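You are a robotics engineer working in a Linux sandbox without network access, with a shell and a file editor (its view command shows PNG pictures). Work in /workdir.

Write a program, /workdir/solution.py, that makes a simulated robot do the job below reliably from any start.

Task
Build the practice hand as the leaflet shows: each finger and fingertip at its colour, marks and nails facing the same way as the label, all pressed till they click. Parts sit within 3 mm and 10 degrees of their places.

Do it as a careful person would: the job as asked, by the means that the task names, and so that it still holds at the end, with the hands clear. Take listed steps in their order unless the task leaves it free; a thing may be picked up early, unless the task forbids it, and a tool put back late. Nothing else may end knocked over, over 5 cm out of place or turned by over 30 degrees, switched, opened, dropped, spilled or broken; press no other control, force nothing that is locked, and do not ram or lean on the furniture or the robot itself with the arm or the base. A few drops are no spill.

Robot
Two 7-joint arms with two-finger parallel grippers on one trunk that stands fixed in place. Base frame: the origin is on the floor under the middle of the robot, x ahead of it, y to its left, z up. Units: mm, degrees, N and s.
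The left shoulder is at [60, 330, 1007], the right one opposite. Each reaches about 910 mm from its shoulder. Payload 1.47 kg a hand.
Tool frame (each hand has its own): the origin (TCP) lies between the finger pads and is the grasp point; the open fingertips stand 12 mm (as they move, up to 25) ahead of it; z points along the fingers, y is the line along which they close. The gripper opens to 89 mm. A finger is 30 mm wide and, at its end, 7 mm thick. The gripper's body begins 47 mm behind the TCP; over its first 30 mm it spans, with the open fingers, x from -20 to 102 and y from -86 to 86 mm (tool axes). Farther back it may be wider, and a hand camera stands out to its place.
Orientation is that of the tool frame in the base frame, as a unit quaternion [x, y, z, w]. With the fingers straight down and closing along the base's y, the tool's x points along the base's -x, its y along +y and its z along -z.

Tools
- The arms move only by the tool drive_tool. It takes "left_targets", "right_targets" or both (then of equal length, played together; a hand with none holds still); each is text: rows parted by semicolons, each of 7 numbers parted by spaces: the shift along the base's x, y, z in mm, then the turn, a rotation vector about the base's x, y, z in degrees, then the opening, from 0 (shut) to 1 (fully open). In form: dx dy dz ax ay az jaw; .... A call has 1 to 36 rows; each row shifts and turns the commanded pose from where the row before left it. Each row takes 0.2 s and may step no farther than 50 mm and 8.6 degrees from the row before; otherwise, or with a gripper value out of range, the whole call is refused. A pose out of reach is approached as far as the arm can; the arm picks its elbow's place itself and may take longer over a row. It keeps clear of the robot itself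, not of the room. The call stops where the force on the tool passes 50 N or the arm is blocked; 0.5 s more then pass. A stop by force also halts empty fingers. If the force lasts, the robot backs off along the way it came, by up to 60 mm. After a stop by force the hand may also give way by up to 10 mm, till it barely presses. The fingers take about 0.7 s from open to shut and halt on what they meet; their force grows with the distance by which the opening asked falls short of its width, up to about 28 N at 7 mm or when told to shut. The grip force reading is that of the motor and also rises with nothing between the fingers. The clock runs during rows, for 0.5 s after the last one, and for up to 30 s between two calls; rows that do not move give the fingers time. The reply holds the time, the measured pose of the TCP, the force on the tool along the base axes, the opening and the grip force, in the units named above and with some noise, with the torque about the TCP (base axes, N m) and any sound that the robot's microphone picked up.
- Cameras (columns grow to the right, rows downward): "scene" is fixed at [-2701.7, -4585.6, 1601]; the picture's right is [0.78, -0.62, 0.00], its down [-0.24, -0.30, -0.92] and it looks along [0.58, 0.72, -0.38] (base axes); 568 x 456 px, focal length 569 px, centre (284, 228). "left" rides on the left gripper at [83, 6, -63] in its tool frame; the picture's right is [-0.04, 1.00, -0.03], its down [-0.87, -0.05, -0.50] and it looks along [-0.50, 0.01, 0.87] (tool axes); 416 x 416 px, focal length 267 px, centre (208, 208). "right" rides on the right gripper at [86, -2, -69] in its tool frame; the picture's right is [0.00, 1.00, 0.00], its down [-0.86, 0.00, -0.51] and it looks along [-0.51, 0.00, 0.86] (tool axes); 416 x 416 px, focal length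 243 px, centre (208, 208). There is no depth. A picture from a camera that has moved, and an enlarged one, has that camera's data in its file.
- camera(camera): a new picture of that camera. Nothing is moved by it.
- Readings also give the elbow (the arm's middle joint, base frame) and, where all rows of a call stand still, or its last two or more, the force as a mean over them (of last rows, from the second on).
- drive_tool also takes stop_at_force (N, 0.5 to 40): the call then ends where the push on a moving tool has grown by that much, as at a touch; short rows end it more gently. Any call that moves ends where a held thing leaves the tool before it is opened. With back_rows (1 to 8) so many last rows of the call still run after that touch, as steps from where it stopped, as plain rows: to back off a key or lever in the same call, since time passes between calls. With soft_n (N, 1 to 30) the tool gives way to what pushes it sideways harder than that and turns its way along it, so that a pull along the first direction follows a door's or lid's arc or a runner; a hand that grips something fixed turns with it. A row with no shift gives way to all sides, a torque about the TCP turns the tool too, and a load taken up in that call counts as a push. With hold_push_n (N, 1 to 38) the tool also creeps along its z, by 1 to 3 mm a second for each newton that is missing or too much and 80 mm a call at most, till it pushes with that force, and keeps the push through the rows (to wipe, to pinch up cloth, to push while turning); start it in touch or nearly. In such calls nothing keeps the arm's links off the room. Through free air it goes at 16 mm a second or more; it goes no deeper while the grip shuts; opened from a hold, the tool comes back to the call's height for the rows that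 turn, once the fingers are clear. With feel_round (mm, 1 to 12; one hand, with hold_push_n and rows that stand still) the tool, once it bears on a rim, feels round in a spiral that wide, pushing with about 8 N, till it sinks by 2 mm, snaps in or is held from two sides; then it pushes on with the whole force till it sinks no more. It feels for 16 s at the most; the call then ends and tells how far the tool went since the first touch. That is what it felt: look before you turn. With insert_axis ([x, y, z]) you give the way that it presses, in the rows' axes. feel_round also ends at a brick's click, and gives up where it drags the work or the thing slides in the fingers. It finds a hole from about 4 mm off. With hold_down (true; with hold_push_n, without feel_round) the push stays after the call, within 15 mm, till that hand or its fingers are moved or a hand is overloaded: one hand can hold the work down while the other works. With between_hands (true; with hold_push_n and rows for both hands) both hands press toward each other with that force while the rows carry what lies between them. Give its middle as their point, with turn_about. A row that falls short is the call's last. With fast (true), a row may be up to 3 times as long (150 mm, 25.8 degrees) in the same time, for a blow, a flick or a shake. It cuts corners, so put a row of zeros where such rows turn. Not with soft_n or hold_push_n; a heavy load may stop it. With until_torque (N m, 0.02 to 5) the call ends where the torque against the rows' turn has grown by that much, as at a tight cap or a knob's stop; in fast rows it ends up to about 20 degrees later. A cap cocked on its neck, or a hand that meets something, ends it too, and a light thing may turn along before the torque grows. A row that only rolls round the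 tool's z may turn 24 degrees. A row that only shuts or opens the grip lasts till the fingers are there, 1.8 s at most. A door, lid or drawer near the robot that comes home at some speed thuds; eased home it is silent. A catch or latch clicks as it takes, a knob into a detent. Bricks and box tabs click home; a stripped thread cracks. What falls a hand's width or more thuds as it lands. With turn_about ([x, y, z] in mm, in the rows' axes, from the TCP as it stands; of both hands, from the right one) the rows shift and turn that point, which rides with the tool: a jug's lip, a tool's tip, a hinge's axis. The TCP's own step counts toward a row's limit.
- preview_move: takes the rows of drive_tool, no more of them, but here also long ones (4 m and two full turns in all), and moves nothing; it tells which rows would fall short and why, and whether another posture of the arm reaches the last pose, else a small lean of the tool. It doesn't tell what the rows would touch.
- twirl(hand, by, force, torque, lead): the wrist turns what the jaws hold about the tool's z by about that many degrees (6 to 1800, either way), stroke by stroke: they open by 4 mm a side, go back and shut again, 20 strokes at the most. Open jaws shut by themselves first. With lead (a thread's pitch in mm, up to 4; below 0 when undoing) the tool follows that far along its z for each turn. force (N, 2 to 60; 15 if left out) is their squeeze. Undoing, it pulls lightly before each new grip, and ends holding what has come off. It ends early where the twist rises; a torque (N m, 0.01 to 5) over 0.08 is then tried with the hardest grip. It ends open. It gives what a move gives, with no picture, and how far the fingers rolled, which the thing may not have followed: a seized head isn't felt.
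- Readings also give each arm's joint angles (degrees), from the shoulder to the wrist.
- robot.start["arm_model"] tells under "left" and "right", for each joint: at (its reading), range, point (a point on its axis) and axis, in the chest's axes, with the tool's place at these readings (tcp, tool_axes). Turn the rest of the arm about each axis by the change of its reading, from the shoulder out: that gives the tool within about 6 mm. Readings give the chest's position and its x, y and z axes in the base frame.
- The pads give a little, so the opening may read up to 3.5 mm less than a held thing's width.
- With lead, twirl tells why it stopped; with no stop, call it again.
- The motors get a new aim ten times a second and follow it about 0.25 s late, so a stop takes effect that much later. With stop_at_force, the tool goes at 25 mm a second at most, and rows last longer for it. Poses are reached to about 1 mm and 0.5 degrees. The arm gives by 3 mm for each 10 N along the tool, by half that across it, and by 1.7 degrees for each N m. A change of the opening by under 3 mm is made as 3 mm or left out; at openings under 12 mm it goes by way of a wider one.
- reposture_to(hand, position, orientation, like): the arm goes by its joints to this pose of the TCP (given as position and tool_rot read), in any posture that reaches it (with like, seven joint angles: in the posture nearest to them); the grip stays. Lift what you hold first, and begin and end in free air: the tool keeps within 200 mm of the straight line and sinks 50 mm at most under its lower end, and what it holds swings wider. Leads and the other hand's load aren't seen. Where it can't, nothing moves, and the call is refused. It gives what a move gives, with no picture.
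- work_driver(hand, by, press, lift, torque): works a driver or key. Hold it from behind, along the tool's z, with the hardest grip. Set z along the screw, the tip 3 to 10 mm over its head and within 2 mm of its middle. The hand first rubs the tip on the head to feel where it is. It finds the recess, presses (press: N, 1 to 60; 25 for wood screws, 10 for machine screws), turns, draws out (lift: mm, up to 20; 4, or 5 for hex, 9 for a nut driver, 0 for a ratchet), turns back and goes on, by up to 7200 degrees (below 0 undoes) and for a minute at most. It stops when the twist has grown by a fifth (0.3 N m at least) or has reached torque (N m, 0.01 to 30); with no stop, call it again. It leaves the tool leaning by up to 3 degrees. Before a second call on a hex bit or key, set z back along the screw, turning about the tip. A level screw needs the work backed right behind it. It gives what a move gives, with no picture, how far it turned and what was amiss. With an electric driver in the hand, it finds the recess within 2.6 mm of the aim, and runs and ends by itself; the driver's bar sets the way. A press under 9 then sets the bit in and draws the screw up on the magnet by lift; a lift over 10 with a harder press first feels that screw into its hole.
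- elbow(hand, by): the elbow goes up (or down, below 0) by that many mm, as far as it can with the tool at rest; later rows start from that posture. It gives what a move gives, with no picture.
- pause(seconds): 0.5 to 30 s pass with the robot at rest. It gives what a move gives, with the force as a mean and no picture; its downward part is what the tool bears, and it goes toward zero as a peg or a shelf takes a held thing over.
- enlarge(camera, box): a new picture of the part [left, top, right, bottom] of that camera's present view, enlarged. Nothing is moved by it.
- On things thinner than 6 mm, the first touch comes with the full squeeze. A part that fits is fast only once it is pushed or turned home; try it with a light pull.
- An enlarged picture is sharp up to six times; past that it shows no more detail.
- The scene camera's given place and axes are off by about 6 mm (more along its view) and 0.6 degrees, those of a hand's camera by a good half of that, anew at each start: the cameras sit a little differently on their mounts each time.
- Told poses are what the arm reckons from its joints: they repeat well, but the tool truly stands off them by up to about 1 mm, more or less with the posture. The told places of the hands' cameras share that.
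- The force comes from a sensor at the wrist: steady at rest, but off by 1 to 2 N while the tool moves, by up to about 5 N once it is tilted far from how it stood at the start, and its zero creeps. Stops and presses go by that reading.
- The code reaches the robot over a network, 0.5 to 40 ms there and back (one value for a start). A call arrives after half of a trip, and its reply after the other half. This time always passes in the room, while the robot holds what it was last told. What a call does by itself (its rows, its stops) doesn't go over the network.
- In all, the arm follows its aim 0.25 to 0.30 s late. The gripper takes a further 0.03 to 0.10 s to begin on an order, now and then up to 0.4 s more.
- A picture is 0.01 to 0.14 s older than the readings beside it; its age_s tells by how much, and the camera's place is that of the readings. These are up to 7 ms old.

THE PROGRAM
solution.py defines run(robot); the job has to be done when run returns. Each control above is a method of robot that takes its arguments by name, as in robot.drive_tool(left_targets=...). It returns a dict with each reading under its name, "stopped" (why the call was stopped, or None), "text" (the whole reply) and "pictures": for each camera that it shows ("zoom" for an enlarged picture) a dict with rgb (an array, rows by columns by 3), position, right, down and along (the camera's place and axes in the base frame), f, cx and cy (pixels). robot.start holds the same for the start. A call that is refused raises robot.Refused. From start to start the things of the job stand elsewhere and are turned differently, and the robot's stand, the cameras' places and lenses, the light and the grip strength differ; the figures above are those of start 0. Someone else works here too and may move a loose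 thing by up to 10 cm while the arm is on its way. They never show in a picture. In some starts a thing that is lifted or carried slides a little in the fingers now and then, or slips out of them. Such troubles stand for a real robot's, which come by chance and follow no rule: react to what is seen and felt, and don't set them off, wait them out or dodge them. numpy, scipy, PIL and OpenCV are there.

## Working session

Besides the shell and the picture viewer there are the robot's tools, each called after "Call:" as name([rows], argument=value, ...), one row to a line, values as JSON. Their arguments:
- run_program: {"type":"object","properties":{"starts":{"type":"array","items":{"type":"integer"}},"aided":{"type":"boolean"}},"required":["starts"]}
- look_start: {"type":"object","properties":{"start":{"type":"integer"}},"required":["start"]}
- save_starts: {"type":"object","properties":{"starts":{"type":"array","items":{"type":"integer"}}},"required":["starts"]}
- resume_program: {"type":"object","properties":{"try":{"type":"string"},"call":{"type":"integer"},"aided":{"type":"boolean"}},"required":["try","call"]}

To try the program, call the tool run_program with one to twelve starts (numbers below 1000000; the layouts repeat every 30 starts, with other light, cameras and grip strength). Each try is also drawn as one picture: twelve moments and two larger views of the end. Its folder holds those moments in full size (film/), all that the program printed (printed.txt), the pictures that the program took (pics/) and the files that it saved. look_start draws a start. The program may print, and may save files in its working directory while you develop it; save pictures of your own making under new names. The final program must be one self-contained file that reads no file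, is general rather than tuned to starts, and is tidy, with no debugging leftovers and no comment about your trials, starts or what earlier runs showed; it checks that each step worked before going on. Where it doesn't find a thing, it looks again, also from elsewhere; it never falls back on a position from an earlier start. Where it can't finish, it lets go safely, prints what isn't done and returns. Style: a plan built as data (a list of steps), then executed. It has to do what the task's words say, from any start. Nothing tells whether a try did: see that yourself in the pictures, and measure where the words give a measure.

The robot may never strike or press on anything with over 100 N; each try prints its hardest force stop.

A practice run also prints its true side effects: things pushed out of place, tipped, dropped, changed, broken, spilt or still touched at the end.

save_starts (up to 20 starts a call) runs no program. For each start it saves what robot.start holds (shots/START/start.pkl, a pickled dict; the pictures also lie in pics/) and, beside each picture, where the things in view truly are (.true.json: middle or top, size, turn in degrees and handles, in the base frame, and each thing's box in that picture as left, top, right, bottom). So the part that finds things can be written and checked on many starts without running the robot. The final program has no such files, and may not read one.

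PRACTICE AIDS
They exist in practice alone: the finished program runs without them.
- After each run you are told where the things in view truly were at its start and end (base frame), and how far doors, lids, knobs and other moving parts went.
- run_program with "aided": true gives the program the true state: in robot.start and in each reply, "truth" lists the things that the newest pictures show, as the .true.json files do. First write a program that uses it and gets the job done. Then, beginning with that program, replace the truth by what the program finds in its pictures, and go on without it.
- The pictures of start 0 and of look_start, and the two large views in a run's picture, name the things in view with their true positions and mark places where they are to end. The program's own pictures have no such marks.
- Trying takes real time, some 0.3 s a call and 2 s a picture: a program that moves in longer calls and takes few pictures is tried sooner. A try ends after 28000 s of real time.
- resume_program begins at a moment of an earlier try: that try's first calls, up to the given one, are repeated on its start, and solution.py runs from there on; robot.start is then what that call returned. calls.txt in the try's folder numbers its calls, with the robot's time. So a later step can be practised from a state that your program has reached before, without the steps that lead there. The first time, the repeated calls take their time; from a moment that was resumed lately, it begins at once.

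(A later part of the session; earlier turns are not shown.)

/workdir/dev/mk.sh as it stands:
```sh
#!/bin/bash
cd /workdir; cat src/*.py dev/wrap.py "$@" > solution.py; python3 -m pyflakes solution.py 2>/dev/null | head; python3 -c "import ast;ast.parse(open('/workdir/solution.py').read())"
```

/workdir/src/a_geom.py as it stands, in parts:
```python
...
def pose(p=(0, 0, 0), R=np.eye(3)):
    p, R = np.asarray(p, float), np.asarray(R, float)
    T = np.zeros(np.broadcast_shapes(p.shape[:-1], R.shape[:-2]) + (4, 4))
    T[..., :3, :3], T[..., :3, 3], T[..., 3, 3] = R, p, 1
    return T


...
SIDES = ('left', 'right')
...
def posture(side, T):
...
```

```bash
cd /workdir && cat > /tmp/x.py <<'E'
def _run(robot):
    r=robot.start
    for s in SIDES:
        T=pose(r[f'{s}_position'], Rotation.from_quat(r[f'{s}_tool_rot']).as_matrix())
        print(s,np.round(r[s+'_joint angles']),posture(s,T).joints.round(), T[:3,3], T[:3,2])
E
dev/mk.sh /tmp/x.py; sed -n '/PART pink finger/,/PART purple finger/p' runs/026_start49/log.txt | cut -c1-200
```

```text
  619 c233 PART pink finger
  644 c242  HUNT pink finger [ 679.5 -169.5  767.1]
  657 c248   see v64 pink finger 0.76  d[ 0.4  0.2 -0.1] r[ 0.3 -0.3  0.2] err[-1 -1 -2]
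  669 c250   feel None {'beyond': 0} off [ 0.5 -0.  -0.1] F [ 0.3  0.2 -0.9]
  676 c253  HUNT pink finger [ 668.6 -179.4  767.5]
  688 c259   see v67 pink finger 0.04 REJECTED d[-7.5  0.4  1.7] r[ 11.7  22.4 166.9] err[ -5 -11  -4]
  688 c259   see v67 pink finger 0.73  d[-3.2  8.4 11.9] r[2.5 1.2 1. ] err[-1 -1 -1]
  688 c259  PUSHED pink finger [-0.  -0.4 -0.8]
  688 c259 SETBACK there was no room to take it
  692 c260  grip right w60 lean 0 twist -27 padend [ -7.7 -11.3  17.9] total 24.2
  699 c262   see v68 pink finger 0.77  d[0.4 0.2 0.3] r[ 0.2 -0.3 -1.7] err[ 0 -1 -1]
  699 c262  grip right w60 lean 1 twist -27 padend [ -7.3 -11.6  17.9] total 23.8
  704 c264   jaw 65 -> 65.0 F [ 0.6 -0.1 -1. ]
  708 c265   feel -2.1 {'beyond': np.float64(5.528030903075454)} off [ 0.2  0.5 -2.1] F [ 0.  -0.7  0.5]
  711 c267   jaw 0 -> 60.0 F [ 0.4  0.1 -1.1]
  711 c268   inhand v69 0.60 d[0.3 0.3 0.4] r[ 1.4 -0.4  1.2] err[-1 -1 -1]
  714 c270  next spot [ 635.5 -286.   761.9] z[-87 -50   0] yaw-60 lean 2 twist 116 cam high
  721 c272   inhand v70 0.71 d[ 0.1 -0.1  0.1] r[-0.8  0.3  1.1] err[-1 -1 -1]
  725 c273   feel -0.3 {'beyond': 8, 'slow': 10} off [-0.8 -0.2 -0.3] F [-0.1  0.4 -0.2]
  726 c274   jaw 76 -> 75.6 F [-0.1  0.5 -0.6]
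  728 c275  grip right w17 lean 60 twist 27 padend [6.2 1.8 9. ] total 11.3
  736 c277   see v71 pink finger 0.65  d[-0.2  0.9  0.6] r[-0.3  0.1  0.8] err[-1  1  0]
  736 c277  grip right w17 lean 60 twist 27 padend [6.2 1.8 9. ] total 11.0
  741 c279   jaw 33 -> 32.7 F [ 0.3 -0.2 -0.8]
  745 c280   feel -2.0 {'beyond': np.float64(5.5932954848527405)} off [ 0.1  0.  -2. ] F [ 0.  -0.2 -0.3]
  748 c282   jaw 0 -> 17.1 F [ 0.  -0.3 -0.7]
  748 c283   inhand v72 0.45 d[ 0.4 -0.2 -0.7] r[-0.1 -0.9  0.6] err[0 1 0]
  751 c285  next rack [ 707.4 -116.4  771.6] z[  0   0 100] yaw-89 lean 31 twist -90 cam low
  760 c287   see v73 rack 0.44  d[-0.1 -0.1  0.1] r[ 0. -0. -0.] err[-2 -1 -1]
  762 c289   inhand v74 0.46 d[ 0.   0.  -0.1] r[0.1 0.  0.2] err[-1 -1 -1]
  762 c289   refine rack d[-0.   0.1 -0.2] r[-0.1  0.  -0. ]
  768 c291   feel 0.6 {'beyond': 2, 'slow': 30} off [0.5 0.8 0.6] F [ 1.   0.6 -0.5]
  769 c292   jaw 33 -> 33.1 F [ 0.8  0.5 -1. ]
  779 c297   see v76 pink finger 0.69  d[ 0.3 -0.1  0.9] r[-0.1 -0.1  0.5] err[-1 -1 -1]
  779 c297  grip right w17 lean 10 twist -2 padend [ 2.  -7.5 17.5] total 4.3
  786 c299   see v77 pink finger 0.58  d[-0.3  0.6  0. ] r[ 0.1 -0.1 -0.7] err[ 0  0 -1]
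  786 c299  grip right w17 lean 10 twist -3 padend [ 2.  -7.5 17.5] total 4.1
  790 c301   jaw 33 -> 32.7 F [ 0.2  0.2 -0.8]
  795 c302   feel None {'beyond': 0} off [-0.9  0.7  0.7] F [ 0.   0.  -0.5]
  797 c304   jaw 0 -> 17.1 F [ 0.1 -0.3 -1. ]
  797 c305   inhand v78 0.60 d[-0.5  0.2  0. ] r[-0.5  3.   0.8] err[-1 -1 -1]
  801 c307  next home [678.4  81.6 888.7] z[  0  -1 100] yaw-86 lean 10 twist -16 cam high
  807 c309   see v79 stand 0.62  d[-1.2 -1.1 -0.2] r[-0.1 -0.   0.8] 
  809 c311   inhand v80 0.54 d[0.1 0.1 0.2] r[ 0.  -0.2  1.6] err[-1 -1 -1]
  809 c311   refine palm d[ 0.3 -0.2 -0. ] r[ 0.2 -0.  -0.2]
  816 c313   feel 1.9 {'beyond': 2, 'slow': 30} off [0.1 0.  1.9] F [ 0.6  0.5 -0.9]
  818 c314   push 16  moved [-0.7 -0.1 -0.9] 1.5deg F [-0.2 -0.5 15.9] op 17.1
  818 c315    ! ['heard: snap']
  822 c315   push 25  moved [ 0.3 -0.6 -1.2] 1.2deg F [-1.5 -0.7 24.9] op 17.1
  824 c316   jaw 33 -> 33.1 F [ 0.1  0.1 -0.5]
  825 c317 DONE pink finger
  825 c317 PART purple finger
```

Call:
resume_program(try="026_start61", call=203, aided=true)

```text
start 61: the program ran to its end; ended at 517 s after 0 calls; force stops 0; side effects: ph thumb is still touched; picture: runs/028_start61/film.png
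truly, at the start (base frame, mm): practice hand stand middle [607.0, 75.0, 785.0], turned -157.0 degrees; plastic palm middle [572.0, 364.0, 784.0], turned -26.0 degrees; plastic thumb middle [515.0, -56.0, 776.0], turned 49.0 degrees; plastic index finger middle [657.0, -77.0, 776.0], turned -9.0 degrees; plastic long finger middle [643.0, -268.0, 809.0], turned -85.0 degrees; plastic ring finger middle [630.0, -119.0, 806.0], turned -92.0 degrees; plastic little finger middle [664.0, -154.0, 776.0], turned -151.0 degrees; red fingertip middle [583.0, -125.0, 776.0], turned 158.0 degrees; yellow fingertip middle [577.0, -291.0, 776.0], turned -130.0 degrees; teal fingertip middle [608.0, -264.0, 776.0], turned 124.0 degrees; purple fingertip middle [594.0, -85.0, 776.0], turned -1.0 degrees; pink fingertip middle [475.0, -227.0, 770.0], turned -177.0 degrees; pink parts board middle [594.0, -172.0, 771.0], turned -85.0 degrees; cotton pad middle [774.0, -314.0, 765.0], its own corners [[739.0, -292.0, 765.0], [749.0, -341.0, 765.0], [810.0, -336.0, 765.0], [799.0, -287.0, 765.0]], 100% lying open; cotton pad middle [774.0, -245.0, 765.0], its own corners [[743.0, -217.0, 765.0], [744.0, -266.0, 765.0], [805.0, -273.0, 765.0], [803.0, -223.0, 765.0]], 100% lying open; instrument tray middle [722.0, -483.0, 777.0], turned -36.0 degrees
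truly, at the end (base frame, mm): practice hand stand middle [607.0, 75.0, 785.0], turned -156.0 degrees; plastic palm middle [622.0, 81.0, 842.0], turned -157.0 degrees; plastic thumb middle [544.0, 170.0, 810.0], turned -92.0 degrees; grey parts board middle [619.0, 306.0, 771.0], turned -87.0 degrees; practice nail middle [816.0, 214.0, 773.0], turned -66.0 degrees; practice nail middle [831.0, 292.0, 773.0], turned -114.0 degrees; practice nail middle [778.0, 383.0, 773.0], turned -87.0 degrees; pink parts board middle [594.0, -172.0, 771.0], turned -85.0 degrees; practice hand leaflet middle [580.0, 650.0, 894.0], turned -90.0 degrees
left [-18. -36.  -0. 124.  -0.  92. -18.] [[-18. -36.   0. 124.  -0.  93. -19.]] [ 329.4  420.4 1120.2] [ 0.  0. -1.]
right [ 51.  73.  37.  51.  83. -69. -74.] [[ 56.  40.   0.  96. -81.  42. 120.]] [526.4 170.3 831.2] [ 0.8  0.  -0.6]
real 0s cpu 0s
```

```bash
cd /workdir && grep -v "see v14" runs/026_start45/log.txt | cut -c1-190 | head -110
```

```text
   49 c24   see v8 rack 0.57  [ 658.9 -131.3  765.7] z[  0   0 100] yaw-87 err[ 1  0 -1]
   49 c24   see v8 stand 0.67  [696.4 113.5 767.5] z[  0   0 100] yaw165 
   49 c24   see v8 palm 0.84  [699.5 439.3 793.3] z[-79 -60  -9] yaw-53 err[ 1  0 -1]
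   49 c24   see v8 palm board 0.63  [690.7 357.6 765.7] z[  0   0 100] yaw82 
  135 c40   feel None {'beyond': 0} off [-0.3 -0.   0.5] F [-0.3  0.3 -0.2]
  135 c41    STOP 25 stopped in row 11 (left hand): the force on the tool changed by as much as was asked; the commanded pose now lies on the row's line, as far along as t
  142 c43  HUNT stand [681.5 121.1 790.5]
  155 c49   see v17 stand 0.66  d[ 2.1 -0.4 -0.9] r[-0.   0.  -0.1] 
  155 c49  PUSHED stand [-16.8   8.6  -0.9]
  166 c51   feel None {'beyond': 0} off [-0.1 -0.1  0. ] F [-0.1 -0.3 -0.2]
  166 c52    STOP 25 stopped in row 18 (left hand): the force on the tool changed by as much as was asked; the commanded pose now lies on the row's line, as far along as t
  173 c54  HUNT stand [649.  146.3 789.6]
  186 c60   see v20 stand 0.61  d[ 0.5  2.4 -0.3] r[-0.  -0.   3.1] 
  186 c60  PUSHED stand [-31.7  22.   -0.3]
  194 c62   feel None {'beyond': 0} off [ 0.7  0.9 -0.4] F [ 0.4  0.4 -0.2]
  201 c65  HUNT stand [628.4 154.5 789.2]
  214 c71   see v23 stand 0.57  d[ 0.4 -0.1  0.4] r[-0.   0.   0.8] 
  214 c71  PUSHED stand [-19.9  10.6   0.4]
  214 c71 PART palm
  214 c71  grip left w56 lean 35 twist -151 padend [-0.  -6.6  3.3] total 9.1
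  222 c73   see v24 palm 0.48  d[-0.1  0.4  0.1] r[ 0.4  0.  -0.5] err[ 1  0 -1]
  222 c73  grip left w56 lean 35 twist -151 padend [-0.  -6.6  3.3] total 9.1
  225 c75   jaw 72 -> 72.0 F [0.2 0.3 0. ]
  230 c76   feel None {'beyond': 0} off [ 0.4 -0.2 -0.2] F [-0.2  0.7  0.3]
  233 c78   jaw 0 -> 56.0 F [-0.4  0.2 -0.2]
  233 c79   inhand v25 0.45 d[-0.1 -1.5  0.1] r[-1.1  0.3 -0.7] err[ 1 -1 -1]
  236 c81  next spot [670.   50.  766.5] z[  0   0 100] yaw120 lean 59 twist 57 cam high
  246 c84   inhand v26 0.37 d[-0.1  0.2  0. ] r[0.2 0.  0.1] err[ 0 -2 -1]
  249 c85   feel 7.9 {'beyond': 8, 'slow': 10} off [0.4 0.  7.9] F [-0.3  0.4  0. ]
  250 c86   jaw 65 -> 65.2 F [-0.6  0.3 -0.2]
  252 c87  grip left w29 lean 0 twist -36 padend [ 5.  -0.  87.7] total 0.9
  258 c89   see v27 palm -0.17 REJECTED d[-4.3 -4.9  0.1] r[-0.7  3.3  2.3] err[-105  -32   36]
  258 c89  HUNT palm [678.2  35.8 822.5]
  272 c95   see v30 palm -0.35 REJECTED d[ 1.3 -1.4 -0.3] r[-0.5 -0.1 -0.6] err[-110  -32   35]
  272 c95   see v30 palm 0.81  d[-38.1 -53.1  17.6] r[89.1 12.   3.1] err[ 1 -2 -1]
  272 c95  grip right w56 lean 31 twist 12 padend [-0.  -6.6 17.8] total 13.5
  288 c98   see v31 palm 0.78  d[0.9 1.1 0.9] r[ 0.5  0.  -0.4] err[ 1 -1 -1]
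  288 c98  grip right w56 lean 30 twist 12 padend [-0.  -6.6 17.8] total 13.5
  291 c100   jaw 72 -> 72.0 F [-0.8 -0.6  0.1]
  296 c101   feel None {'beyond': 0} off [-0.2 -0.1 -0.8] F [-0.8 -0.5  0.4]
  299 c103   jaw 0 -> 56.0 F [-1.  -0.3  1.5]
  299 c104   inhand v32 0.69 d[ 0.1 -0.1  1.8] r[-0.2  0.3 -0. ] err[ 1 -1  0]
  303 c106  next spot [ 612.  -266.5  790.6] z[ 50 -87  -1] yaw30 lean 30 twist -65 cam high
  309 c108   inhand v33 0.70 d[0.1 0.3 0. ] r[ 0.  0. -0.] err[0 0 0]
  313 c109   feel 0.5 {'beyond': 8, 'slow': 10} off [0.2 0.8 0.5] F [-0.7 -0.4  0. ]
  314 c110   jaw 72 -> 72.4 F [-0.2  0.  -0.1]
  316 c111  grip right w56 lean 31 twist -67 padend [-0.  -6.6  3.3] total 8.2
  320 c113   see v34 palm 0.69  d[0.4 2.7 1.3] r[6.6 0.2 5.7] err[ 1 -1  2]
  320 c113  grip right w56 lean 37 twist -65 padend [-0.  -6.6  3.3] total 8.4
  324 c115   jaw 72 -> 72.0 F [-0.4  0.1  0.5]
  329 c116   feel None {'beyond': 0} off [ 0.1  0.1 -0.1] F [-0.5  0.   0.6]
  332 c118   jaw 0 -> 56.4 F [-1.2  0.4  0.6]
  332 c119   inhand v35 0.48 d[-0.1 -0.8 -0.6] r[0.4 0.5 0.2] err[-1  0  0]
  335 c121  next spot [670.   50.  766.5] z[  0   0 100] yaw120 lean 60 twist -2 cam high
  342 c123   inhand v36 0.50 d[ 0.3 -0.1 -0.7] r[ 0.3 -0.4  0.5] err[ 1  0 -2]
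  344 c124   feel 6.6 {'beyond': 8, 'slow': 10} off [ 0.7 -0.3  6.6] F [-1.6 -1.  -0.7]
  346 c125   jaw 65 -> 65.6 F [-1.7 -1.1 -0.8]
  348 c126  grip left w29 lean 0 twist -36 padend [ 5.  -0.  87.7] total 0.9
  361 c129   see v37 palm -0.20 REJECTED d[2.3 3.  0.6] r[ 2.1 -1.1 -0.5] err[-68   9  32]
  361 c129  HUNT palm [678.2  35.8 822.5]
  375 c135   see v40 palm -0.23 REJECTED d[ 2.3 -0.9  0.2] r[-0.9 -0.5  0.5] err[-68  10  31]
  375 c135   see v40 palm 0.76  d[-22.6  -8.1  17.8] r[ 88.4  -9.3 -28.1] err[ 1 -2 -1]
  375 c135  grip right w56 lean 21 twist -22 padend [-0.  -6.5 15.4] total 13.3
  393 c139   see v41 palm 0.75  d[ 1.1  1.  -0. ] r[ 0.3  0.1 -0.2] err[ 0 -1 -1]
  393 c139  grip right w56 lean 21 twist -22 padend [-0.  -6.5 15.4] total 13.4
  396 c141   jaw 72 -> 71.6 F [-0.7 -0.3  0.4]
  401 c142   feel None {'beyond': 0} off [-0.3 -0.3  0.7] F [-0.6 -0.3  0.4]
  404 c144   jaw 0 -> 57.2 F [-0.8 -0.7  2.8]
  404 c145   inhand v42 0.72 d[-1.1 -0.3  1.3] r[-0.3  1.1 -0.2] err[ 0 -1 -1]
  407 c147  next spot [698.    1.5 792.2] z[-50  87   3] yaw-150 lean 20 twist 92 cam high
  413 c149   inhand v43 0.66 d[0.4 0.5 0.5] r[ 0.4 -0.6  0.1] err[1 1 0]
  417 c150   feel -0.1 {'beyond': 8, 'slow': 10} off [ 0.3  0.4 -0.1] F [-1.  -0.4 -0.7]
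  418 c151   jaw 73 -> 72.8 F [-0.7 -0.1  0.1]
  420 c152  grip right w56 lean 30 twist 88 padend [-0.  -6.6  3.3] total 8.4
  424 c154   see v44 palm 0.67  d[-6.6 -1.  -0.7] r[-0.9 -1.3 19.3] err[0 0 1]
  424 c154  grip left w56 lean 28 twist 147 padend [-0.  -2.6  5.6] total 9.1
  439 c157   see v45 palm 0.64  d[ 0.3 -1.3 -1.3] r[-0.   0.   0.3] err[ 1 -1  0]
  439 c157  grip left w56 lean 28 twist 147 padend [-0.  -2.6  5.6] total 9.1
  443 c159   jaw 72 -> 72.0 F [ 0.3  0.2 -0.1]
  448 c160   feel None {'beyond': 0} off [ 0.2  0.5 -0.1] F [ 0.5  0.7 -0.2]
  450 c162   jaw 0 -> 56.4 F [0.4 0.1 1.9]
  450 c163   inhand v46 0.51 d[ 0.5  0.6 -0.8] r[ 1.2 -0.1  0.2] err[ 1 -2 -1]
  454 c165  next spot [670.   50.  766.5] z[  0   0 100] yaw120 lean 62 twist 56 cam high
  461 c167   inhand v47 0.54 d[ 0.1 -0.6 -0.7] r[-0.1  0.   0.1] err[ 1 -2 -2]
  464 c168   feel 4.2 {'beyond': 8, 'slow': 10} off [ 0.  -0.5  4.2] F [0.  0.8 0.3]
  465 c169   jaw 61 -> 61.6 F [-0.1  0.9 -1. ]
  467 c170  grip left w29 lean 0 twist -36 padend [ 5.  -0.  87.7] total 0.9
  473 c172   see v48 palm -0.20 REJECTED d[2.1 1.4 0.8] r[ 1.1 -0.9 -0. ] err[-87  -9  40]
  473 c172  HUNT palm [678.2  35.8 822.5]
  487 c178   see v51 palm -0.34 REJECTED d[ 0.7 -1.1 -0.2] r[-0.3 -0.5 -0.1] err[-85 -10  39]
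  487 c178   see v51 palm 0.81  d[-12.8 -36.   19.1] r[ 91.8 -21.6 -20.5] err[ 0 -2 -1]
  510 c186  HUNT palm [764.3  43.8 782.1]
  524 c192   see v58 palm 0.80  d[-0.3 -0.1 -0. ] r[ 0.1  0.1 -0.6] err[ 0 -2 -1]
  534 c194   feel None {'beyond': 0} off [-0.2  0.5 -0.1] F [ 0.   0.2 -0.2]
  541 c197  HUNT palm [783.7  44.7 782.1]
  554 c203   see v61 palm 0.80  d[-0.6  0.3 -0.9] r[0.3 0.7 0.1] err[ 1 -2 -1]
  554 c203  PUSHED palm [18.7  1.1 -0. ]
  554 c203 SETBACK there was no room to take it
  556 c204  grip right w56 lean 26 twist -26 padend [-0.  -2.6 17.8] total 15.4
  570 c207   see v62 palm 0.73  d[ 1.8  1.  -0.1] r[ 0.5 -0.1 -0.2] err[ 1 -1  0]
  570 c207  grip right w56 lean 25 twist -26 padend [-0.  -2.6 17.8] total 14.2
  574 c209   jaw 68 -> 68.0 F [-0.9 -0.2 -0.2]
  579 c210   feel None {'beyond': 0} off [0.1 0.5 0. ] F [-0.9 -0.4 -0.1]
  581 c212   jaw 0 -> 56.0 F [-1.  -1.   1.7]
  581 c213   inhand v63 0.72 d[-0.3 -0.5  0.3] r[-0.7  1.3  0.4] err[ 1  0 -1]
  584 c215  next spot [ 640.  -370.8  792.9] z[  0 100  -8] yaw-180 lean 25 twist 92 cam high
  591 c217   inhand v64 0.71 d[-0.  -3.3  2. ] r[-9.5  0.  -0.9] err[ 1  0 -1]
  591 c217 SETBACK it has shifted in the grip
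  593 c218  next spot [ 667.9 -266.7  791.1] z[-50 -86  -8] yaw-30 lean 15 twist -126 cam high
  602 c221   inhand v65 0.72 d[0.1 0.8 0.3] r[0.8 0.1 0.3] err[0 0 0]
```

View /workdir/runs/026_start45/film.png

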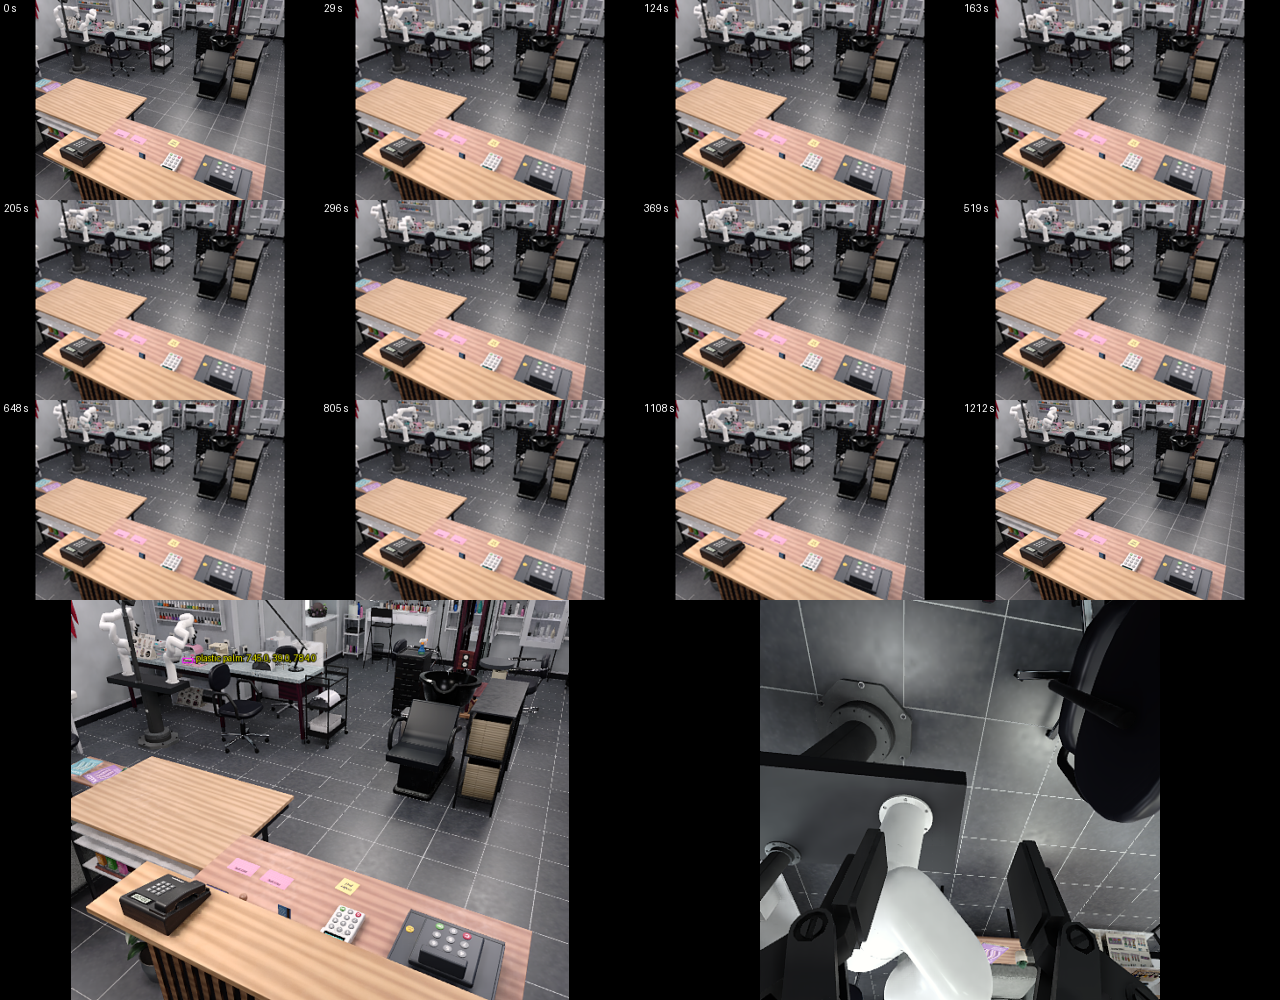

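```bash
cd /workdir && for s in 61 60 40; do echo == $s; sed -n '/PART palm/,/DONE palm/p' runs/026_start$s/log.txt | grep -v "grip\b.*total\|jaw 7" | cut -c1-170; done; cat src/c_things.py | sed -n 1,70p
```

```text
== 61
   88 c36 PART palm
  130 c39   see v15 palm 0.58  d[ 0.5  1.  -0.4] r[-0.4  0.1 -0.4] err[0 0 1]
  139 c42   feel None {'beyond': 0} off [0.5 0.2 0. ] F [-0.1 -1.3  0.2]
  141 c44   jaw 0 -> 56.4 F [-0.4 -1.2  0.6]
  141 c45   inhand v16 0.51 d[-0.3 -0.1  0.3] r[-0.1 -0.1  0.2] err[-1  0  0]
  145 c47  next spot [520.   10.  760.9] z[  0   0 100] yaw150 lean 60 twist 96 cam high
  152 c49   inhand v17 0.55 d[ 0.4 -0.2  0. ] r[-0.   0.1 -0.2] err[ 0 -1  1]
  155 c50   feel 8.0 {'beyond': 8, 'slow': 10} off [-0.2 -0.1  8. ] F [-0.7 -1.6  0.3]
  164 c54   see v18 palm 0.03 REJECTED d[-1.5 15.3  0. ] r[ 7.9 -0.2  3.9] err[ 5  6 -2]
  164 c54  HUNT palm [534.2   1.8 816.9]
  174 c60   see v21 palm 0.28 REJECTED d[-1.2 13.8  0.6] r[ 5.9 -0.4  2.5] err[ 5  6 -1]
  174 c60   see v21 palm 0.71  d[-0.6 11.   0.6] r[ -0.2  -0.2 -13. ] err[ 0  0 -1]
  181 c62   see v22 palm 0.59  d[-0.2 -0.5 -0.3] r[-0.2  0.1 -0. ] err[ 0  0 -1]
  184 c64   jaw 45 -> 45.6 F [ 0.3 -0.1  0. ]
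  189 c65   feel None {'beyond': 0} off [ 0.3 -0.2  0.3] F [-0.1 -0.1  0.4]
  192 c67   jaw 0 -> 28.4 F [-0.1  0.   0.5]
  192 c68   inhand v23 0.54 d[-2.5  0.6 -0.6] r[0.6 1.7 0. ] err[ 0 -1 -1]
  195 c70  next home [607.2  75.2 785.5] z[  0   0 100] yaw-156 lean 2 twist 49 cam low
  199 c72   see v24 stand 0.53  d[ 0.9 -0.   0. ] r[ 0. -0.  0.] 
  202 c74   inhand v25 0.50 d[-0.2  0.3 -0.1] r[0.2 0.1 0.1] err[ 0  0 -1]
  202 c74   refine stand d[0.1 0.2 0.1] r[ 0.  -0.1  0.1]
  206 c76   feel 19.0 {'beyond': 2, 'slow': 30} off [ 0.9  0.3 19. ] F [ 1.9  0.3 -0.9]
  210 c77   push 10  moved [  1.4  -0.6 -18.8] 0.6deg F [0.1 0.1 7.6] op 28.4
  212 c78   push 16  moved [-0.1 -0.8 -0.5] 0.5deg F [-1.4  0.1 14.5] op 28.4
  212 c79    ! ['heard: snap']
  215 c79   push 25  moved [-2.1  0.2 -0.7] 0.5deg F [ 0.3 -0.1 23. ] op 28.4
  218 c80   jaw 44 -> 44.8 F [ 0.1 -0.1  0. ]
  220 c81 DONE palm
== 60
   95 c37 PART palm
  138 c41   see v15 palm 0.68  d[-0.5  1.  -1.2] r[-1.5 -0.4  0.4] err[-1  3 -1]
  147 c44   feel None {'beyond': 0} off [-0.1  0.9 -1.5] F [-0.4 -0.3  0.2]
  150 c46   jaw 0 -> 55.9 F [-0.1 -0.1  0.2]
  150 c47   inhand v16 0.53 d[-0.3  0.3  0.6] r[ 0.3  0.4 -1.3] err[-1  3 -1]
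  153 c49  next spot [575.  110.  755.6] z[  0   0 100] yaw120 lean 60 twist 56 cam high
  160 c51   inhand v17 0.57 d[0.4 0.2 0.4] r[ 0.1  0.1 -0.2] err[ 1  1 -1]
  163 c52   feel 7.8 {'beyond': 8, 'slow': 10} off [-0.1  0.1  7.8] F [-0.4  0.3  0. ]
  164 c53   jaw 68 -> 67.2 F [-0.4  0.1 -0.7]
  172 c56   see v18 palm -0.22 REJECTED d[ 3.  -0.7  0. ] r[-0.3 -1.8 -0.8] err[-53   9  30]
  172 c56  HUNT palm [583.2  95.8 811.6]
  186 c62   see v21 palm -0.13 REJECTED d[  4.9 -10.7   0.3] r[-4.7 -3.9 -2.1] err[-49  12  29]
  186 c62   see v21 palm 0.79  d[  0.9 -12.1  20.3] r[ 87.8 -24.3 -43.1] err[0 1 0]
  192 c64   see v22 palm 0.65  d[-0.3 -0.4 -1. ] r[-0.2  0.   1.1] err[-1  1 -1]
  195 c66   jaw 63 -> 62.8 F [-0.1 -0.5  0.1]
  201 c67   feel -2.9 {'beyond': np.float64(6.349721864811057)} off [ 0.3  0.8 -2.9] F [-0.5 -1.1  0.6]
  204 c69   jaw 0 -> 55.9 F [-0.4 -0.1  0.4]
  204 c70   inhand v23 0.43 d[ 1.2 -0.2  0.5] r[ 0.3 -0.3 -1.1] err[-2  1 -1]
  207 c72  next spot [547.   61.5 778.3] z[50 87  3] yaw150 lean 30 twist 85 cam low
  212 c74   inhand v24 0.44 d[-3.4  0.3 -0.1] r[0.3 1.9 0.6] err[ 1 -1 -1]
  216 c75   feel 1.1 {'beyond': 8, 'slow': 10} off [-0.  -0.2  1.1] F [-0.3 -0.2  0.2]
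  222 c79   see v25 palm 0.66  d[-0.7  4.2  3.3] r[ 8.2 -1.4 10.4] err[1 1 2]
  232 c82   feel -5.4 {'beyond': np.float64(6.332420240521348)} off [-0.2 -0.5 -5.4] F [-0.4 -0.7  0.8]
  235 c84   jaw 0 -> 56.4 F [-0.5 -0.5  0.5]
  235 c85   inhand v26 0.30 d[ 0.4 -2.1 -0.4] r[-0.3  0.   0.1] err[-1  0  0]
  238 c87  next spot [575.  110.  755.6] z[  0   0 100] yaw150 lean 60 twist 85 cam high
  243 c89   inhand v27 0.59 d[-0.6 -0.1  0.6] r[0.4 0.2 0.1] err[ 1  1 -1]
  246 c90   feel 6.8 {'beyond': 8, 'slow': 10} off [ 0.2 -0.2  6.8] F [-0.5  0.1 -0.5]
  255 c94   see v28 palm -0.15 REJECTED d[-1.   2.3 -0. ] r[1.6 0.6 1.2] err[-70 -11  33]
  255 c94  HUNT palm [589.2 101.8 811.6]
  269 c100   see v31 palm -0.20 REJECTED d[ 0.1 -0.3  0.4] r[-0.7 -1.1  1.2] err[-69 -11  33]
  269 c100   see v31 palm 0.79  d[-38.3   3.1  20. ] r[ 81.4 -20.9  -8. ] err[1 0 0]
  275 c102   see v32 palm 0.72  d[-0.4 -0.2  0.1] r[-0.1 -0.1  0.2] err[1 0 0]
  279 c104   jaw 65 -> 64.4 F [ 0.2 -1.1  0.1]
  284 c105   feel None {'beyond': 0} off [ 0.4 -0.1 -0.5] F [-0.3 -0.6  0.2]
  286 c107   jaw 0 -> 56.4 F [ 0.  -1.8  3.6]
  286 c108   inhand v33 0.54 d[-0.3  0.1 -0.1] r[0.3 0.4 0.5] err[ 0  0 -1]
  290 c110  next spot [575.  110.  755.6] z[  0   0 100] yaw150 lean 61 twist 84 cam high
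  295 c112   inhand v34 0.59 d[ 0.2 -0.3 -0.1] r[-0.   0.2 -0.5] err[1 1 0]
  297 c113   feel 7.1 {'beyond': 8, 'slow': 10} off [ 0.1 -0.1  7.1] F [-0.5  0.5 -0.4]
  307 c117   see v35 palm 0.05 REJECTED d[10.  -5.4 -0.6] r[-1.6 -3.2 -7. ] err[ 7 11 -3]
  307 c117  HUNT palm [589.2 101.8 811.6]
  320 c123   see v38 palm 0.60  d[5.7 4.1 0.4] r[ -0.1   0.1 -17.5] err[ 2  1 -1]
  326 c125   see v39 palm 0.63  d[ 0.9  1.7 -0.4] r[ 0.4 -0.4 -1.7] err[ 0  0 -2]
  330 c127   jaw 45 -> 44.9 F [-0.1 -0.2 -0.4]
  335 c128   feel None {'beyond': 0} off [ 0.1 -0.2 -0.6] F [-0.1 -0.1  0. ]
  337 c130   jaw 0 -> 28.3 F [-0.4 -0.1 -0.1]
  337 c131   inhand v40 0.51 d[-2.5 -0.4 -0.6] r[-0.4  1.9  0. ] err[ 1  0 -2]
  341 c133  next home [629.5 220.2 780.1] z[  0   0 100] yaw90 lean 2 twist -80 cam low
  345 c135   see v41 stand 0.58  d[ 0.6  0.6 -0.1] r[ 0.  -0.  -0.1] 
  347 c137   inhand v42 0.47 d[ 0.  -0.1  0. ] r[-0.1 -0.1  0.1] err[ 0  0 -2]
  347 c137   refine stand d[ 0.3 -0.1  0.1] r[-0.  -0.2  0.1]
  351 c139   feel 20.9 {'beyond': 2, 'slow': 30} off [ 0.2  0.4 20.9] F [ 0.1 -0.2  0. ]
  355 c140   push 10  moved [1.3 0.8 0.1] 1.0deg F [0.  0.8 7.5] op 28.3
  355 c141    STOP None stopped in row 2 (left hand): it sank and bears again, or is held from two sides; the commanded pose is now the measured one
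  359 c141   push 10 stopped in row 2 (left hand): it sank and bears again, or is held from two sides; the commanded pose is now the measured one moved [  0.6  -1.1 -20.6
  362 c142   push 10  moved [-1.   0.  -0.8] 0.6deg F [-1.7 -0.3  8.1] op 28.3
  365 c143   push 16  moved [-0.4  0.1 -0.1] 0.2deg F [-1.4 -0.2 14.4] op 28.3
  365 c144    ! ['heard: snap']
  368 c144   push 25  moved [-0.4  0.3 -0.7] 0.2deg F [-1.2 -0.9 23.5] op 28.3
  370 c145   jaw 44 -> 43.9 F [-0.3 -0.7  0.2]
  373 c146 DONE palm
== 40
  211 c70 PART palm
  217 c72   see v24 palm 0.56  d[-1.5  1.4 -0.7] r[ 0.8  1.  -0.2] err[0 1 0]
  226 c75   feel None {'beyond': 0} off [ 0.6 -0.1  0.6] F [ 0.2  0.5 -0.1]
  229 c77   jaw 0 -> 58.1 F [ 0.  -0.2 -0.1]
  229 c78   inhand v25 0.51 d[-0.3 -0.   0.1] r[-1.1 -0.   2.7] err[-1  1 -1]
  232 c80  next spot [610.  164.2 793.6] z[  0 100  -8] yaw-180 lean 21 twist 105 cam low
  240 c82   inhand v26 0.60 d[0.4 0.9 0.9] r[ 1.3 -0.4  0.2] err[ 1  0 -1]
  244 c83   feel -3.7 {'beyond': 8, 'slow': 10} off [-0.3  0.2 -3.7] F [-0.2 -0.3 -0.9]
  250 c87   see v27 palm 0.60  d[ 0.1 -5.4  0.7] r[-3.5  0.6 -1.9] err[1 0 0]
  259 c90   feel None {'beyond': 0} off [ 0.1  0.2 -0.9] F [ 0.1 -0.1  0. ]
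  261 c92   jaw 0 -> 56.3 F [-0.1  0.   3. ]
  261 c93   inhand v28 0.51 d[-1.1 -0.1 -0.2] r[-0.2  0.9  0.4] err[ 0 -1  0]
  265 c95  next spot [610.  220.  767.8] z[  0   0 100] yaw150 lean 60 twist 72 cam high
  270 c97   inhand v29 0.51 d[ 1.3 -0.   0.8] r[ 0.1 -0.9 -0.2] err[0 0 0]
  272 c98   feel 7.2 {'beyond': 8, 'slow': 10} off [-0.3  0.4  7.2] F [ 0.1  0.3 -0.1]
  282 c102   see v30 palm -0.24 REJECTED d[ 0.6 -0.3 -1. ] r[-1.6  1.1  4.5] err[-87  -6  35]
  282 c102  HUNT palm [624.2 211.8 823.8]
  296 c108   see v33 palm -0.28 REJECTED d[-9.1 -2.1 -2.4] r[-1.4  5.  -4.6] err[-82 -10  35]
  296 c108   see v33 palm 0.82  d[-46.7  -7.7  23.5] r[ 89.4 -27.  -17.4] err[ 0  0 -1]
  302 c110   see v34 palm 0.71  d[0.1 0.6 0.2] r[ 0.4 -0.  -0.8] err[ 1  0 -1]
  310 c113   feel None {'beyond': 0} off [-0.  -0.6  0.6] F [-0.2  0.1  0. ]
  313 c115   jaw 0 -> 59.6 F [ 0.3 -0.7  0.1]
  313 c116   inhand v35 0.66 d[-0.7 -2.1 -0.1] r[-2.4  1.3  1.8] err[-2 -1 -1]
  317 c118  next spot [610.  164.1 795.1] z[  0 100  -6] yaw180 lean 6 twist 104 cam low
  321 c120   inhand v36 0.66 d[-0.4  0.3  0.2] r[ 0.8  0.5 -0.9] err[ 0 -2 -1]
  325 c121   feel -5.3 {'beyond': 8, 'slow': 10} off [ 0.4 -0.1 -5.3] F [-0.8 -0.5  0.5]
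  332 c125   see v37 palm 0.61  d[ 4.2 -6.9  3.2] r[-1.9 -0.4 -9.2] err[0 0 0]
  341 c128   feel None {'beyond': 0} off [0.4 0.1 0.1] F [-0.3  0.1  0. ]
  344 c130   jaw 0 -> 56.3 F [-0.3 -0.2  0.1]
  344 c131   inhand v38 0.50 d[ 0.4 -0.2  0.3] r[-0.1 -0.2  0.5] err[0 0 0]
  347 c133  next spot [610.  220.  767.8] z[  0   0 100] yaw150 lean 60 twist 73 cam high
  352 c135   inhand v39 0.52 d[ 0.2 -0.1  0.3] r[ 0.  -0.3  0.1] err[0 0 1]
  355 c136   feel 8.3 {'beyond': 8, 'slow': 10} off [ 0.2 -0.3  8.3] F [-0.1  0.2  0.6]
  364 c140   see v40 palm -0.23 REJECTED d[-1.1 -2.5 -0.1] r[-1.3  0.9 -0.4] err[-121   14   39]
  364 c140  HUNT palm [624.2 211.8 823.8]
  378 c146   see v43 palm -0.32 REJECTED d[-6.7  4.4 -0.9] r[ 1.9  3.8 -3.6] err[-121    8   39]
  378 c146   see v43 palm 0.82  d[-79.5 -17.3  21.2] r[ 89.9 -32.9 -30.5] err[0 0 0]
  384 c148   see v44 palm 0.77  d[ 0.1 -0.   0.2] r[-0.1 -0.2 -0.6] err[0 0 0]
  393 c151   feel None {'beyond': 0} off [ 0.3  0.4 -0.2] F [-0.2  0.1  0. ]
  396 c153   jaw 0 -> 59.2 F [-0.1  0.2 -0.1]
  396 c154   inhand v45 0.68 d[-0.6  0.   0.6] r[ 0.   0.6 -0.6] err[ 0 -1  0]
  400 c156  next spot [582.1 171.6 793.3] z[50 86 -7] yaw150 lean 11 twist 75 cam high
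  400 c157    STOP None stopped in row 7 (left hand): the held thing left the tool; the commanded pose is now the measured one
  402 c157   push None stopped in row 7 (left hand): the held thing left the tool; the commanded pose is now the measured one moved [-77.2 -12.5  -4.3] 27.9deg F [-0.2  0
  402 c157 SETBACK the palm is no longer in the grip
  404 c158 SETBACK the palm is no longer in the grip
  404 c158  HUNT palm [619.4 185.8 858.9]
  416 c164   see v48 palm -0.10 REJECTED d[ 0.8 -0.8  0.9] r[-0.5  0.1 -2. ] err[48  5  0]
  416 c164   see v48 palm 0.82  d[  5.9  -2.6 -47.4] r[ 0.3  6.8 -0. ] err[0 0 0]
  422 c166   see v49 palm 0.69  d[-0.1 -0.3 -0.1] r[-0.1 -0.  -0. ] err[0 0 0]
  426 c168   jaw 63 -> 62.7 F [ 0.2  0.1 -0.1]
  432 c169   feel None {'beyond': np.float64(5.256778054188572)} off [-0.2 -0.4 -5.3] F [-0.4  0.  -0.2]
  434 c171   jaw 0 -> 58.3 F [-0.3  0.   0.1]
  434 c172   inhand v50 0.56 d[-0.2  0.3  0.4] r[ 0.2  0.5 -0.3] err[0 0 1]
  438 c174  next spot [610.  164.2 794. ] z[  0 100  -7] yaw-180 lean 19 twist -75 cam high
  442 c176   inhand v51 0.54 d[0.2 0.2 0. ] r[ 0.4 -0.1 -0.3] err[ 0 -1  0]
  446 c177   feel -2.6 {'beyond': 8, 'slow': 10} off [ 0.2 -0.6 -2.6] F [ 0.  -0.2 -1.9]
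  457 c181   see v52 palm 0.64  d[ 0.6 -5.3  0.7] r[-3.4  0.3 -5.8] err[0 1 0]
  466 c184   feel None {'beyond': 0} off [-0.1  0.3 -0.3] F [-0.3 -0.1  0.2]
  468 c186   jaw 0 -> 56.3 F [-0.3 -0.1  0.1]
  468 c187   inhand v53 0.53 d[ 0.1 -0.5  0.5] r[0.  0.3 1.6] err[ 0  0 -1]
  472 c189  next spot [610.  220.  767.8] z[  0   0 100] yaw150 lean 60 twist 71 cam high
  477 c191   inhand v54 0.55 d[ 0.3 -0.2 -0.3] r[ 0.1 -0.2 -0.2] err[0 1 0]
  480 c192   feel 6.8 {'beyond': 8, 'slow': 10} off [-0.1  0.8  6.8] F [0.1 0.4 0.3]
  490 c196   see v55 palm 0.05 REJECTED d[-2.4  7.  -5.5] r[ 4.4  5.  -4.3] err[ 1 10 -6]
  490 c196  HUNT palm [624.2 211.8 823.8]
  503 c202   see v58 palm 0.33 REJECTED d[-2.2  6.1 -0. ] r[ 2.3 -0.5 -6.9] err[ 5  5 -1]
  503 c202   see v58 palm 0.75  d[-2.4  7.7 -0.2] r[ -0.   -0.1 -18.4] err[ 0  0 -1]
  510 c204   see v59 palm 0.63  d[-0.3 -0.2 -0.1] r[-0.1 -0.1 -0. ] err[ 1 -1 -2]
  513 c206   jaw 45 -> 44.9 F [ 0.2  0.  -0.2]
  518 c207   feel None {'beyond': 0} off [-0.3  0.5  0.5] F [ 0.1 -0.1 -0.2]
  521 c209   jaw 0 -> 28.4 F [-0.3 -0.2  0.2]
  521 c210   inhand v60 0.51 d[1.3 1.3 0.5] r[ 0.8 -0.8  0.1] err[ 0 -1 -1]
  524 c212  next home [654.9  96.9 792.8] z[  0   0 100] yaw-78 lean 1 twist 122 cam high
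  530 c214   see v61 stand 0.58  d[ 0.2 -0.2 -0.1] r[ 0.  -0.  -0.4] 
  533 c216   inhand v62 0.53 d[0.9 0.2 1.3] r[-0.  -0.8  0.1] err[0 1 0]
  533 c216   refine stand d[ 0.2  0.  -0.1] r[ 0.1 -0.   0. ]
  540 c218   feel 2.4 {'beyond': 2, 'slow': 30} off [ 0.9 -0.5  2.4] F [0.1 0.3 0.1]
  542 c219   push 16  moved [ 0.   0.5 -1. ] 0.5deg F [-2.   1.2 14.3] op 28.4
  546 c220   push 25  moved [ 0.5  0.2 -0.4] 0.4deg F [-1.1  1.  23.2] op 28.4
  546 c221    ! ['heard: snap']
  548 c221   push 32  moved [-1.3  0.8 -0.9] 0.4deg F [-2.6  1.9 31.2] op 28.4
  551 c222   jaw 44 -> 44.0 F [ 0.2  0.2 -0.2]
  553 c223 DONE palm


# ---------------------------------------------------------------- the kit

FINGER_LENGTH = {'red': 34, 'yellow': 50, 'teal': 59, 'purple': 54, 'pink': 39}
SOCKETS = {'red': (-67, 0, 68), 'yellow': (-34.5, 0, 112), 'teal': (-11.5, 0, 112),
           'purple': (11.5, 0, 112), 'pink': (34.5, 0, 112)}
RACK_HOLES = [(x, 40, 19) for x in range(-100, 101, 50)]
BOARD_THICKNESS = 6
FOOT_RADIUS, FOOT_HEIGHT = 62, 18
PALM_POST = Shape(block('grey', (-29, -6, 0), (29, 6, 18)))
UPRIGHT = np.eye(3)[None]
ON_ITS_SIDE = turn(90 * EX) @ turn(np.arange(0, 360, 15)[:, None] * UP)


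def finger_shape(colour):
    length = FINGER_LENGTH[colour]
    heights, radii = length * np.array([0, 0.37, 0.5, 0.58, 0.66, 1]), (9.05, 8.55, 9, 7.9, 8.7, 8)
    mark = sheet([arc(z, np.interp(z, heights, radii) + 0.15, 47) for z in (2.1, 14)])
    return Shape(solid('cream', list(map(circle, heights, radii))) + [(colour, mark)]
                 + peg(colour, 4.2, 2.95, 0, -12, 1) + peg(colour, 3.25, 1.9, length, length + 8.9, 0.65))


def tip_shape(colour):
    nail = [np.vstack([arc(z, 8.6, half_angle), arc(z, 7.6, half_angle)[::-1]])
            for z, half_angle in ((3.3, 32), (8.5, 62), (18, 64), (26.2, 54), (32.1, 31), (35, 8))]
    return Shape(solid('cream', list(map(circle, (0, 15.2, 20.2, 23.5), (8, 8, 6.65, 3.1))))
                 + [(colour, tube(nail)), ('hole', lid(rectangle(0, 3.6, 2.3)[::-1]))])


def palm_shape():
    body = ((0, 27.9, 18.8), (18, 27.3, 19), (28, 28.7, 18.3), (45, 36.6, 17.5), (62, 43.1, 16.2),
            (80, 46.1, 15), (100, 47.2, 13.3), (112, 46.8, 12))
    ball = ((26, 8, 6.7, -20.6), (40, 20, 14, -39.3), (52, 23.3, 13.3, -53.9), (68, 16.5, 11.1, -63.6))
    return Shape(solid('cream', [oval(z, half_x, half_y, half_y) for z, half_x, half_y in body])
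                 + solid('cream', [oval(z, half_x, half_y, half_y, x) for z, half_x, half_y, x in ball])
                 + [('hole', lid(rectangle(z, 4.7, 3.2, x))) for x, _, z in SOCKETS.values()]
                 + [('hole', lid(rectangle(0, 12.2, 7.2)[::-1]))])


def stand_shape():
    foot = (0, FOOT_RADIUS), (FOOT_HEIGHT - 3.5, FOOT_RADIUS), (FOOT_HEIGHT, FOOT_RADIUS - 3.8)
    return Shape(solid('black', [circle(z, radius, 48) for z, radius in foot])
                 + solid('grey', [oval(z, 29, 20, 18) for z in (FOOT_HEIGHT, 23)]) + peg('grey', 11.8, 6.7, 23, 46, 0.9)
                 + [('white', lid(rectangle(FOOT_HEIGHT + 0.2, 32.3, 8.3, 0, -36.1)))])


def rack_shape():
    """The pink board, with its bar of holes for the fingers and its pins for the fingertips."""
    return Shape(solid('board', [oval(z, 135, 85, 12) for z in (0, BOARD_THICKNESS)])
                 + solid('grey', [oval(z, 118, 12.3, 2, 0, 40) for z in (BOARD_THICKNESS, 19)])
                 + [face for x in range(-90, 91, 45) for face in peg('grey', 2.8, 1.8, BOARD_THICKNESS, 13, 0.3, x, -40)]
                 + [('hole', lid(rectangle(z, 5, 3.45, x, y))) for x, y, z in RACK_HOLES])


def palm_board_shape():
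    return Shape(solid('grey', [oval(z, 90, 60, 12) for z in (0, BOARD_THICKNESS)]))


@dataclass(eq=False)
class Thing:
    """Something on the table. A part belongs at its seat on its base, and goes that deep in.

    The signs tell where to look for it: (material, width of a square, least share of that square)."""
    name: str
    kind: str
    shape: Shape
    signs: list
    rests: np.ndarray
    base: 'Thing' = None
```

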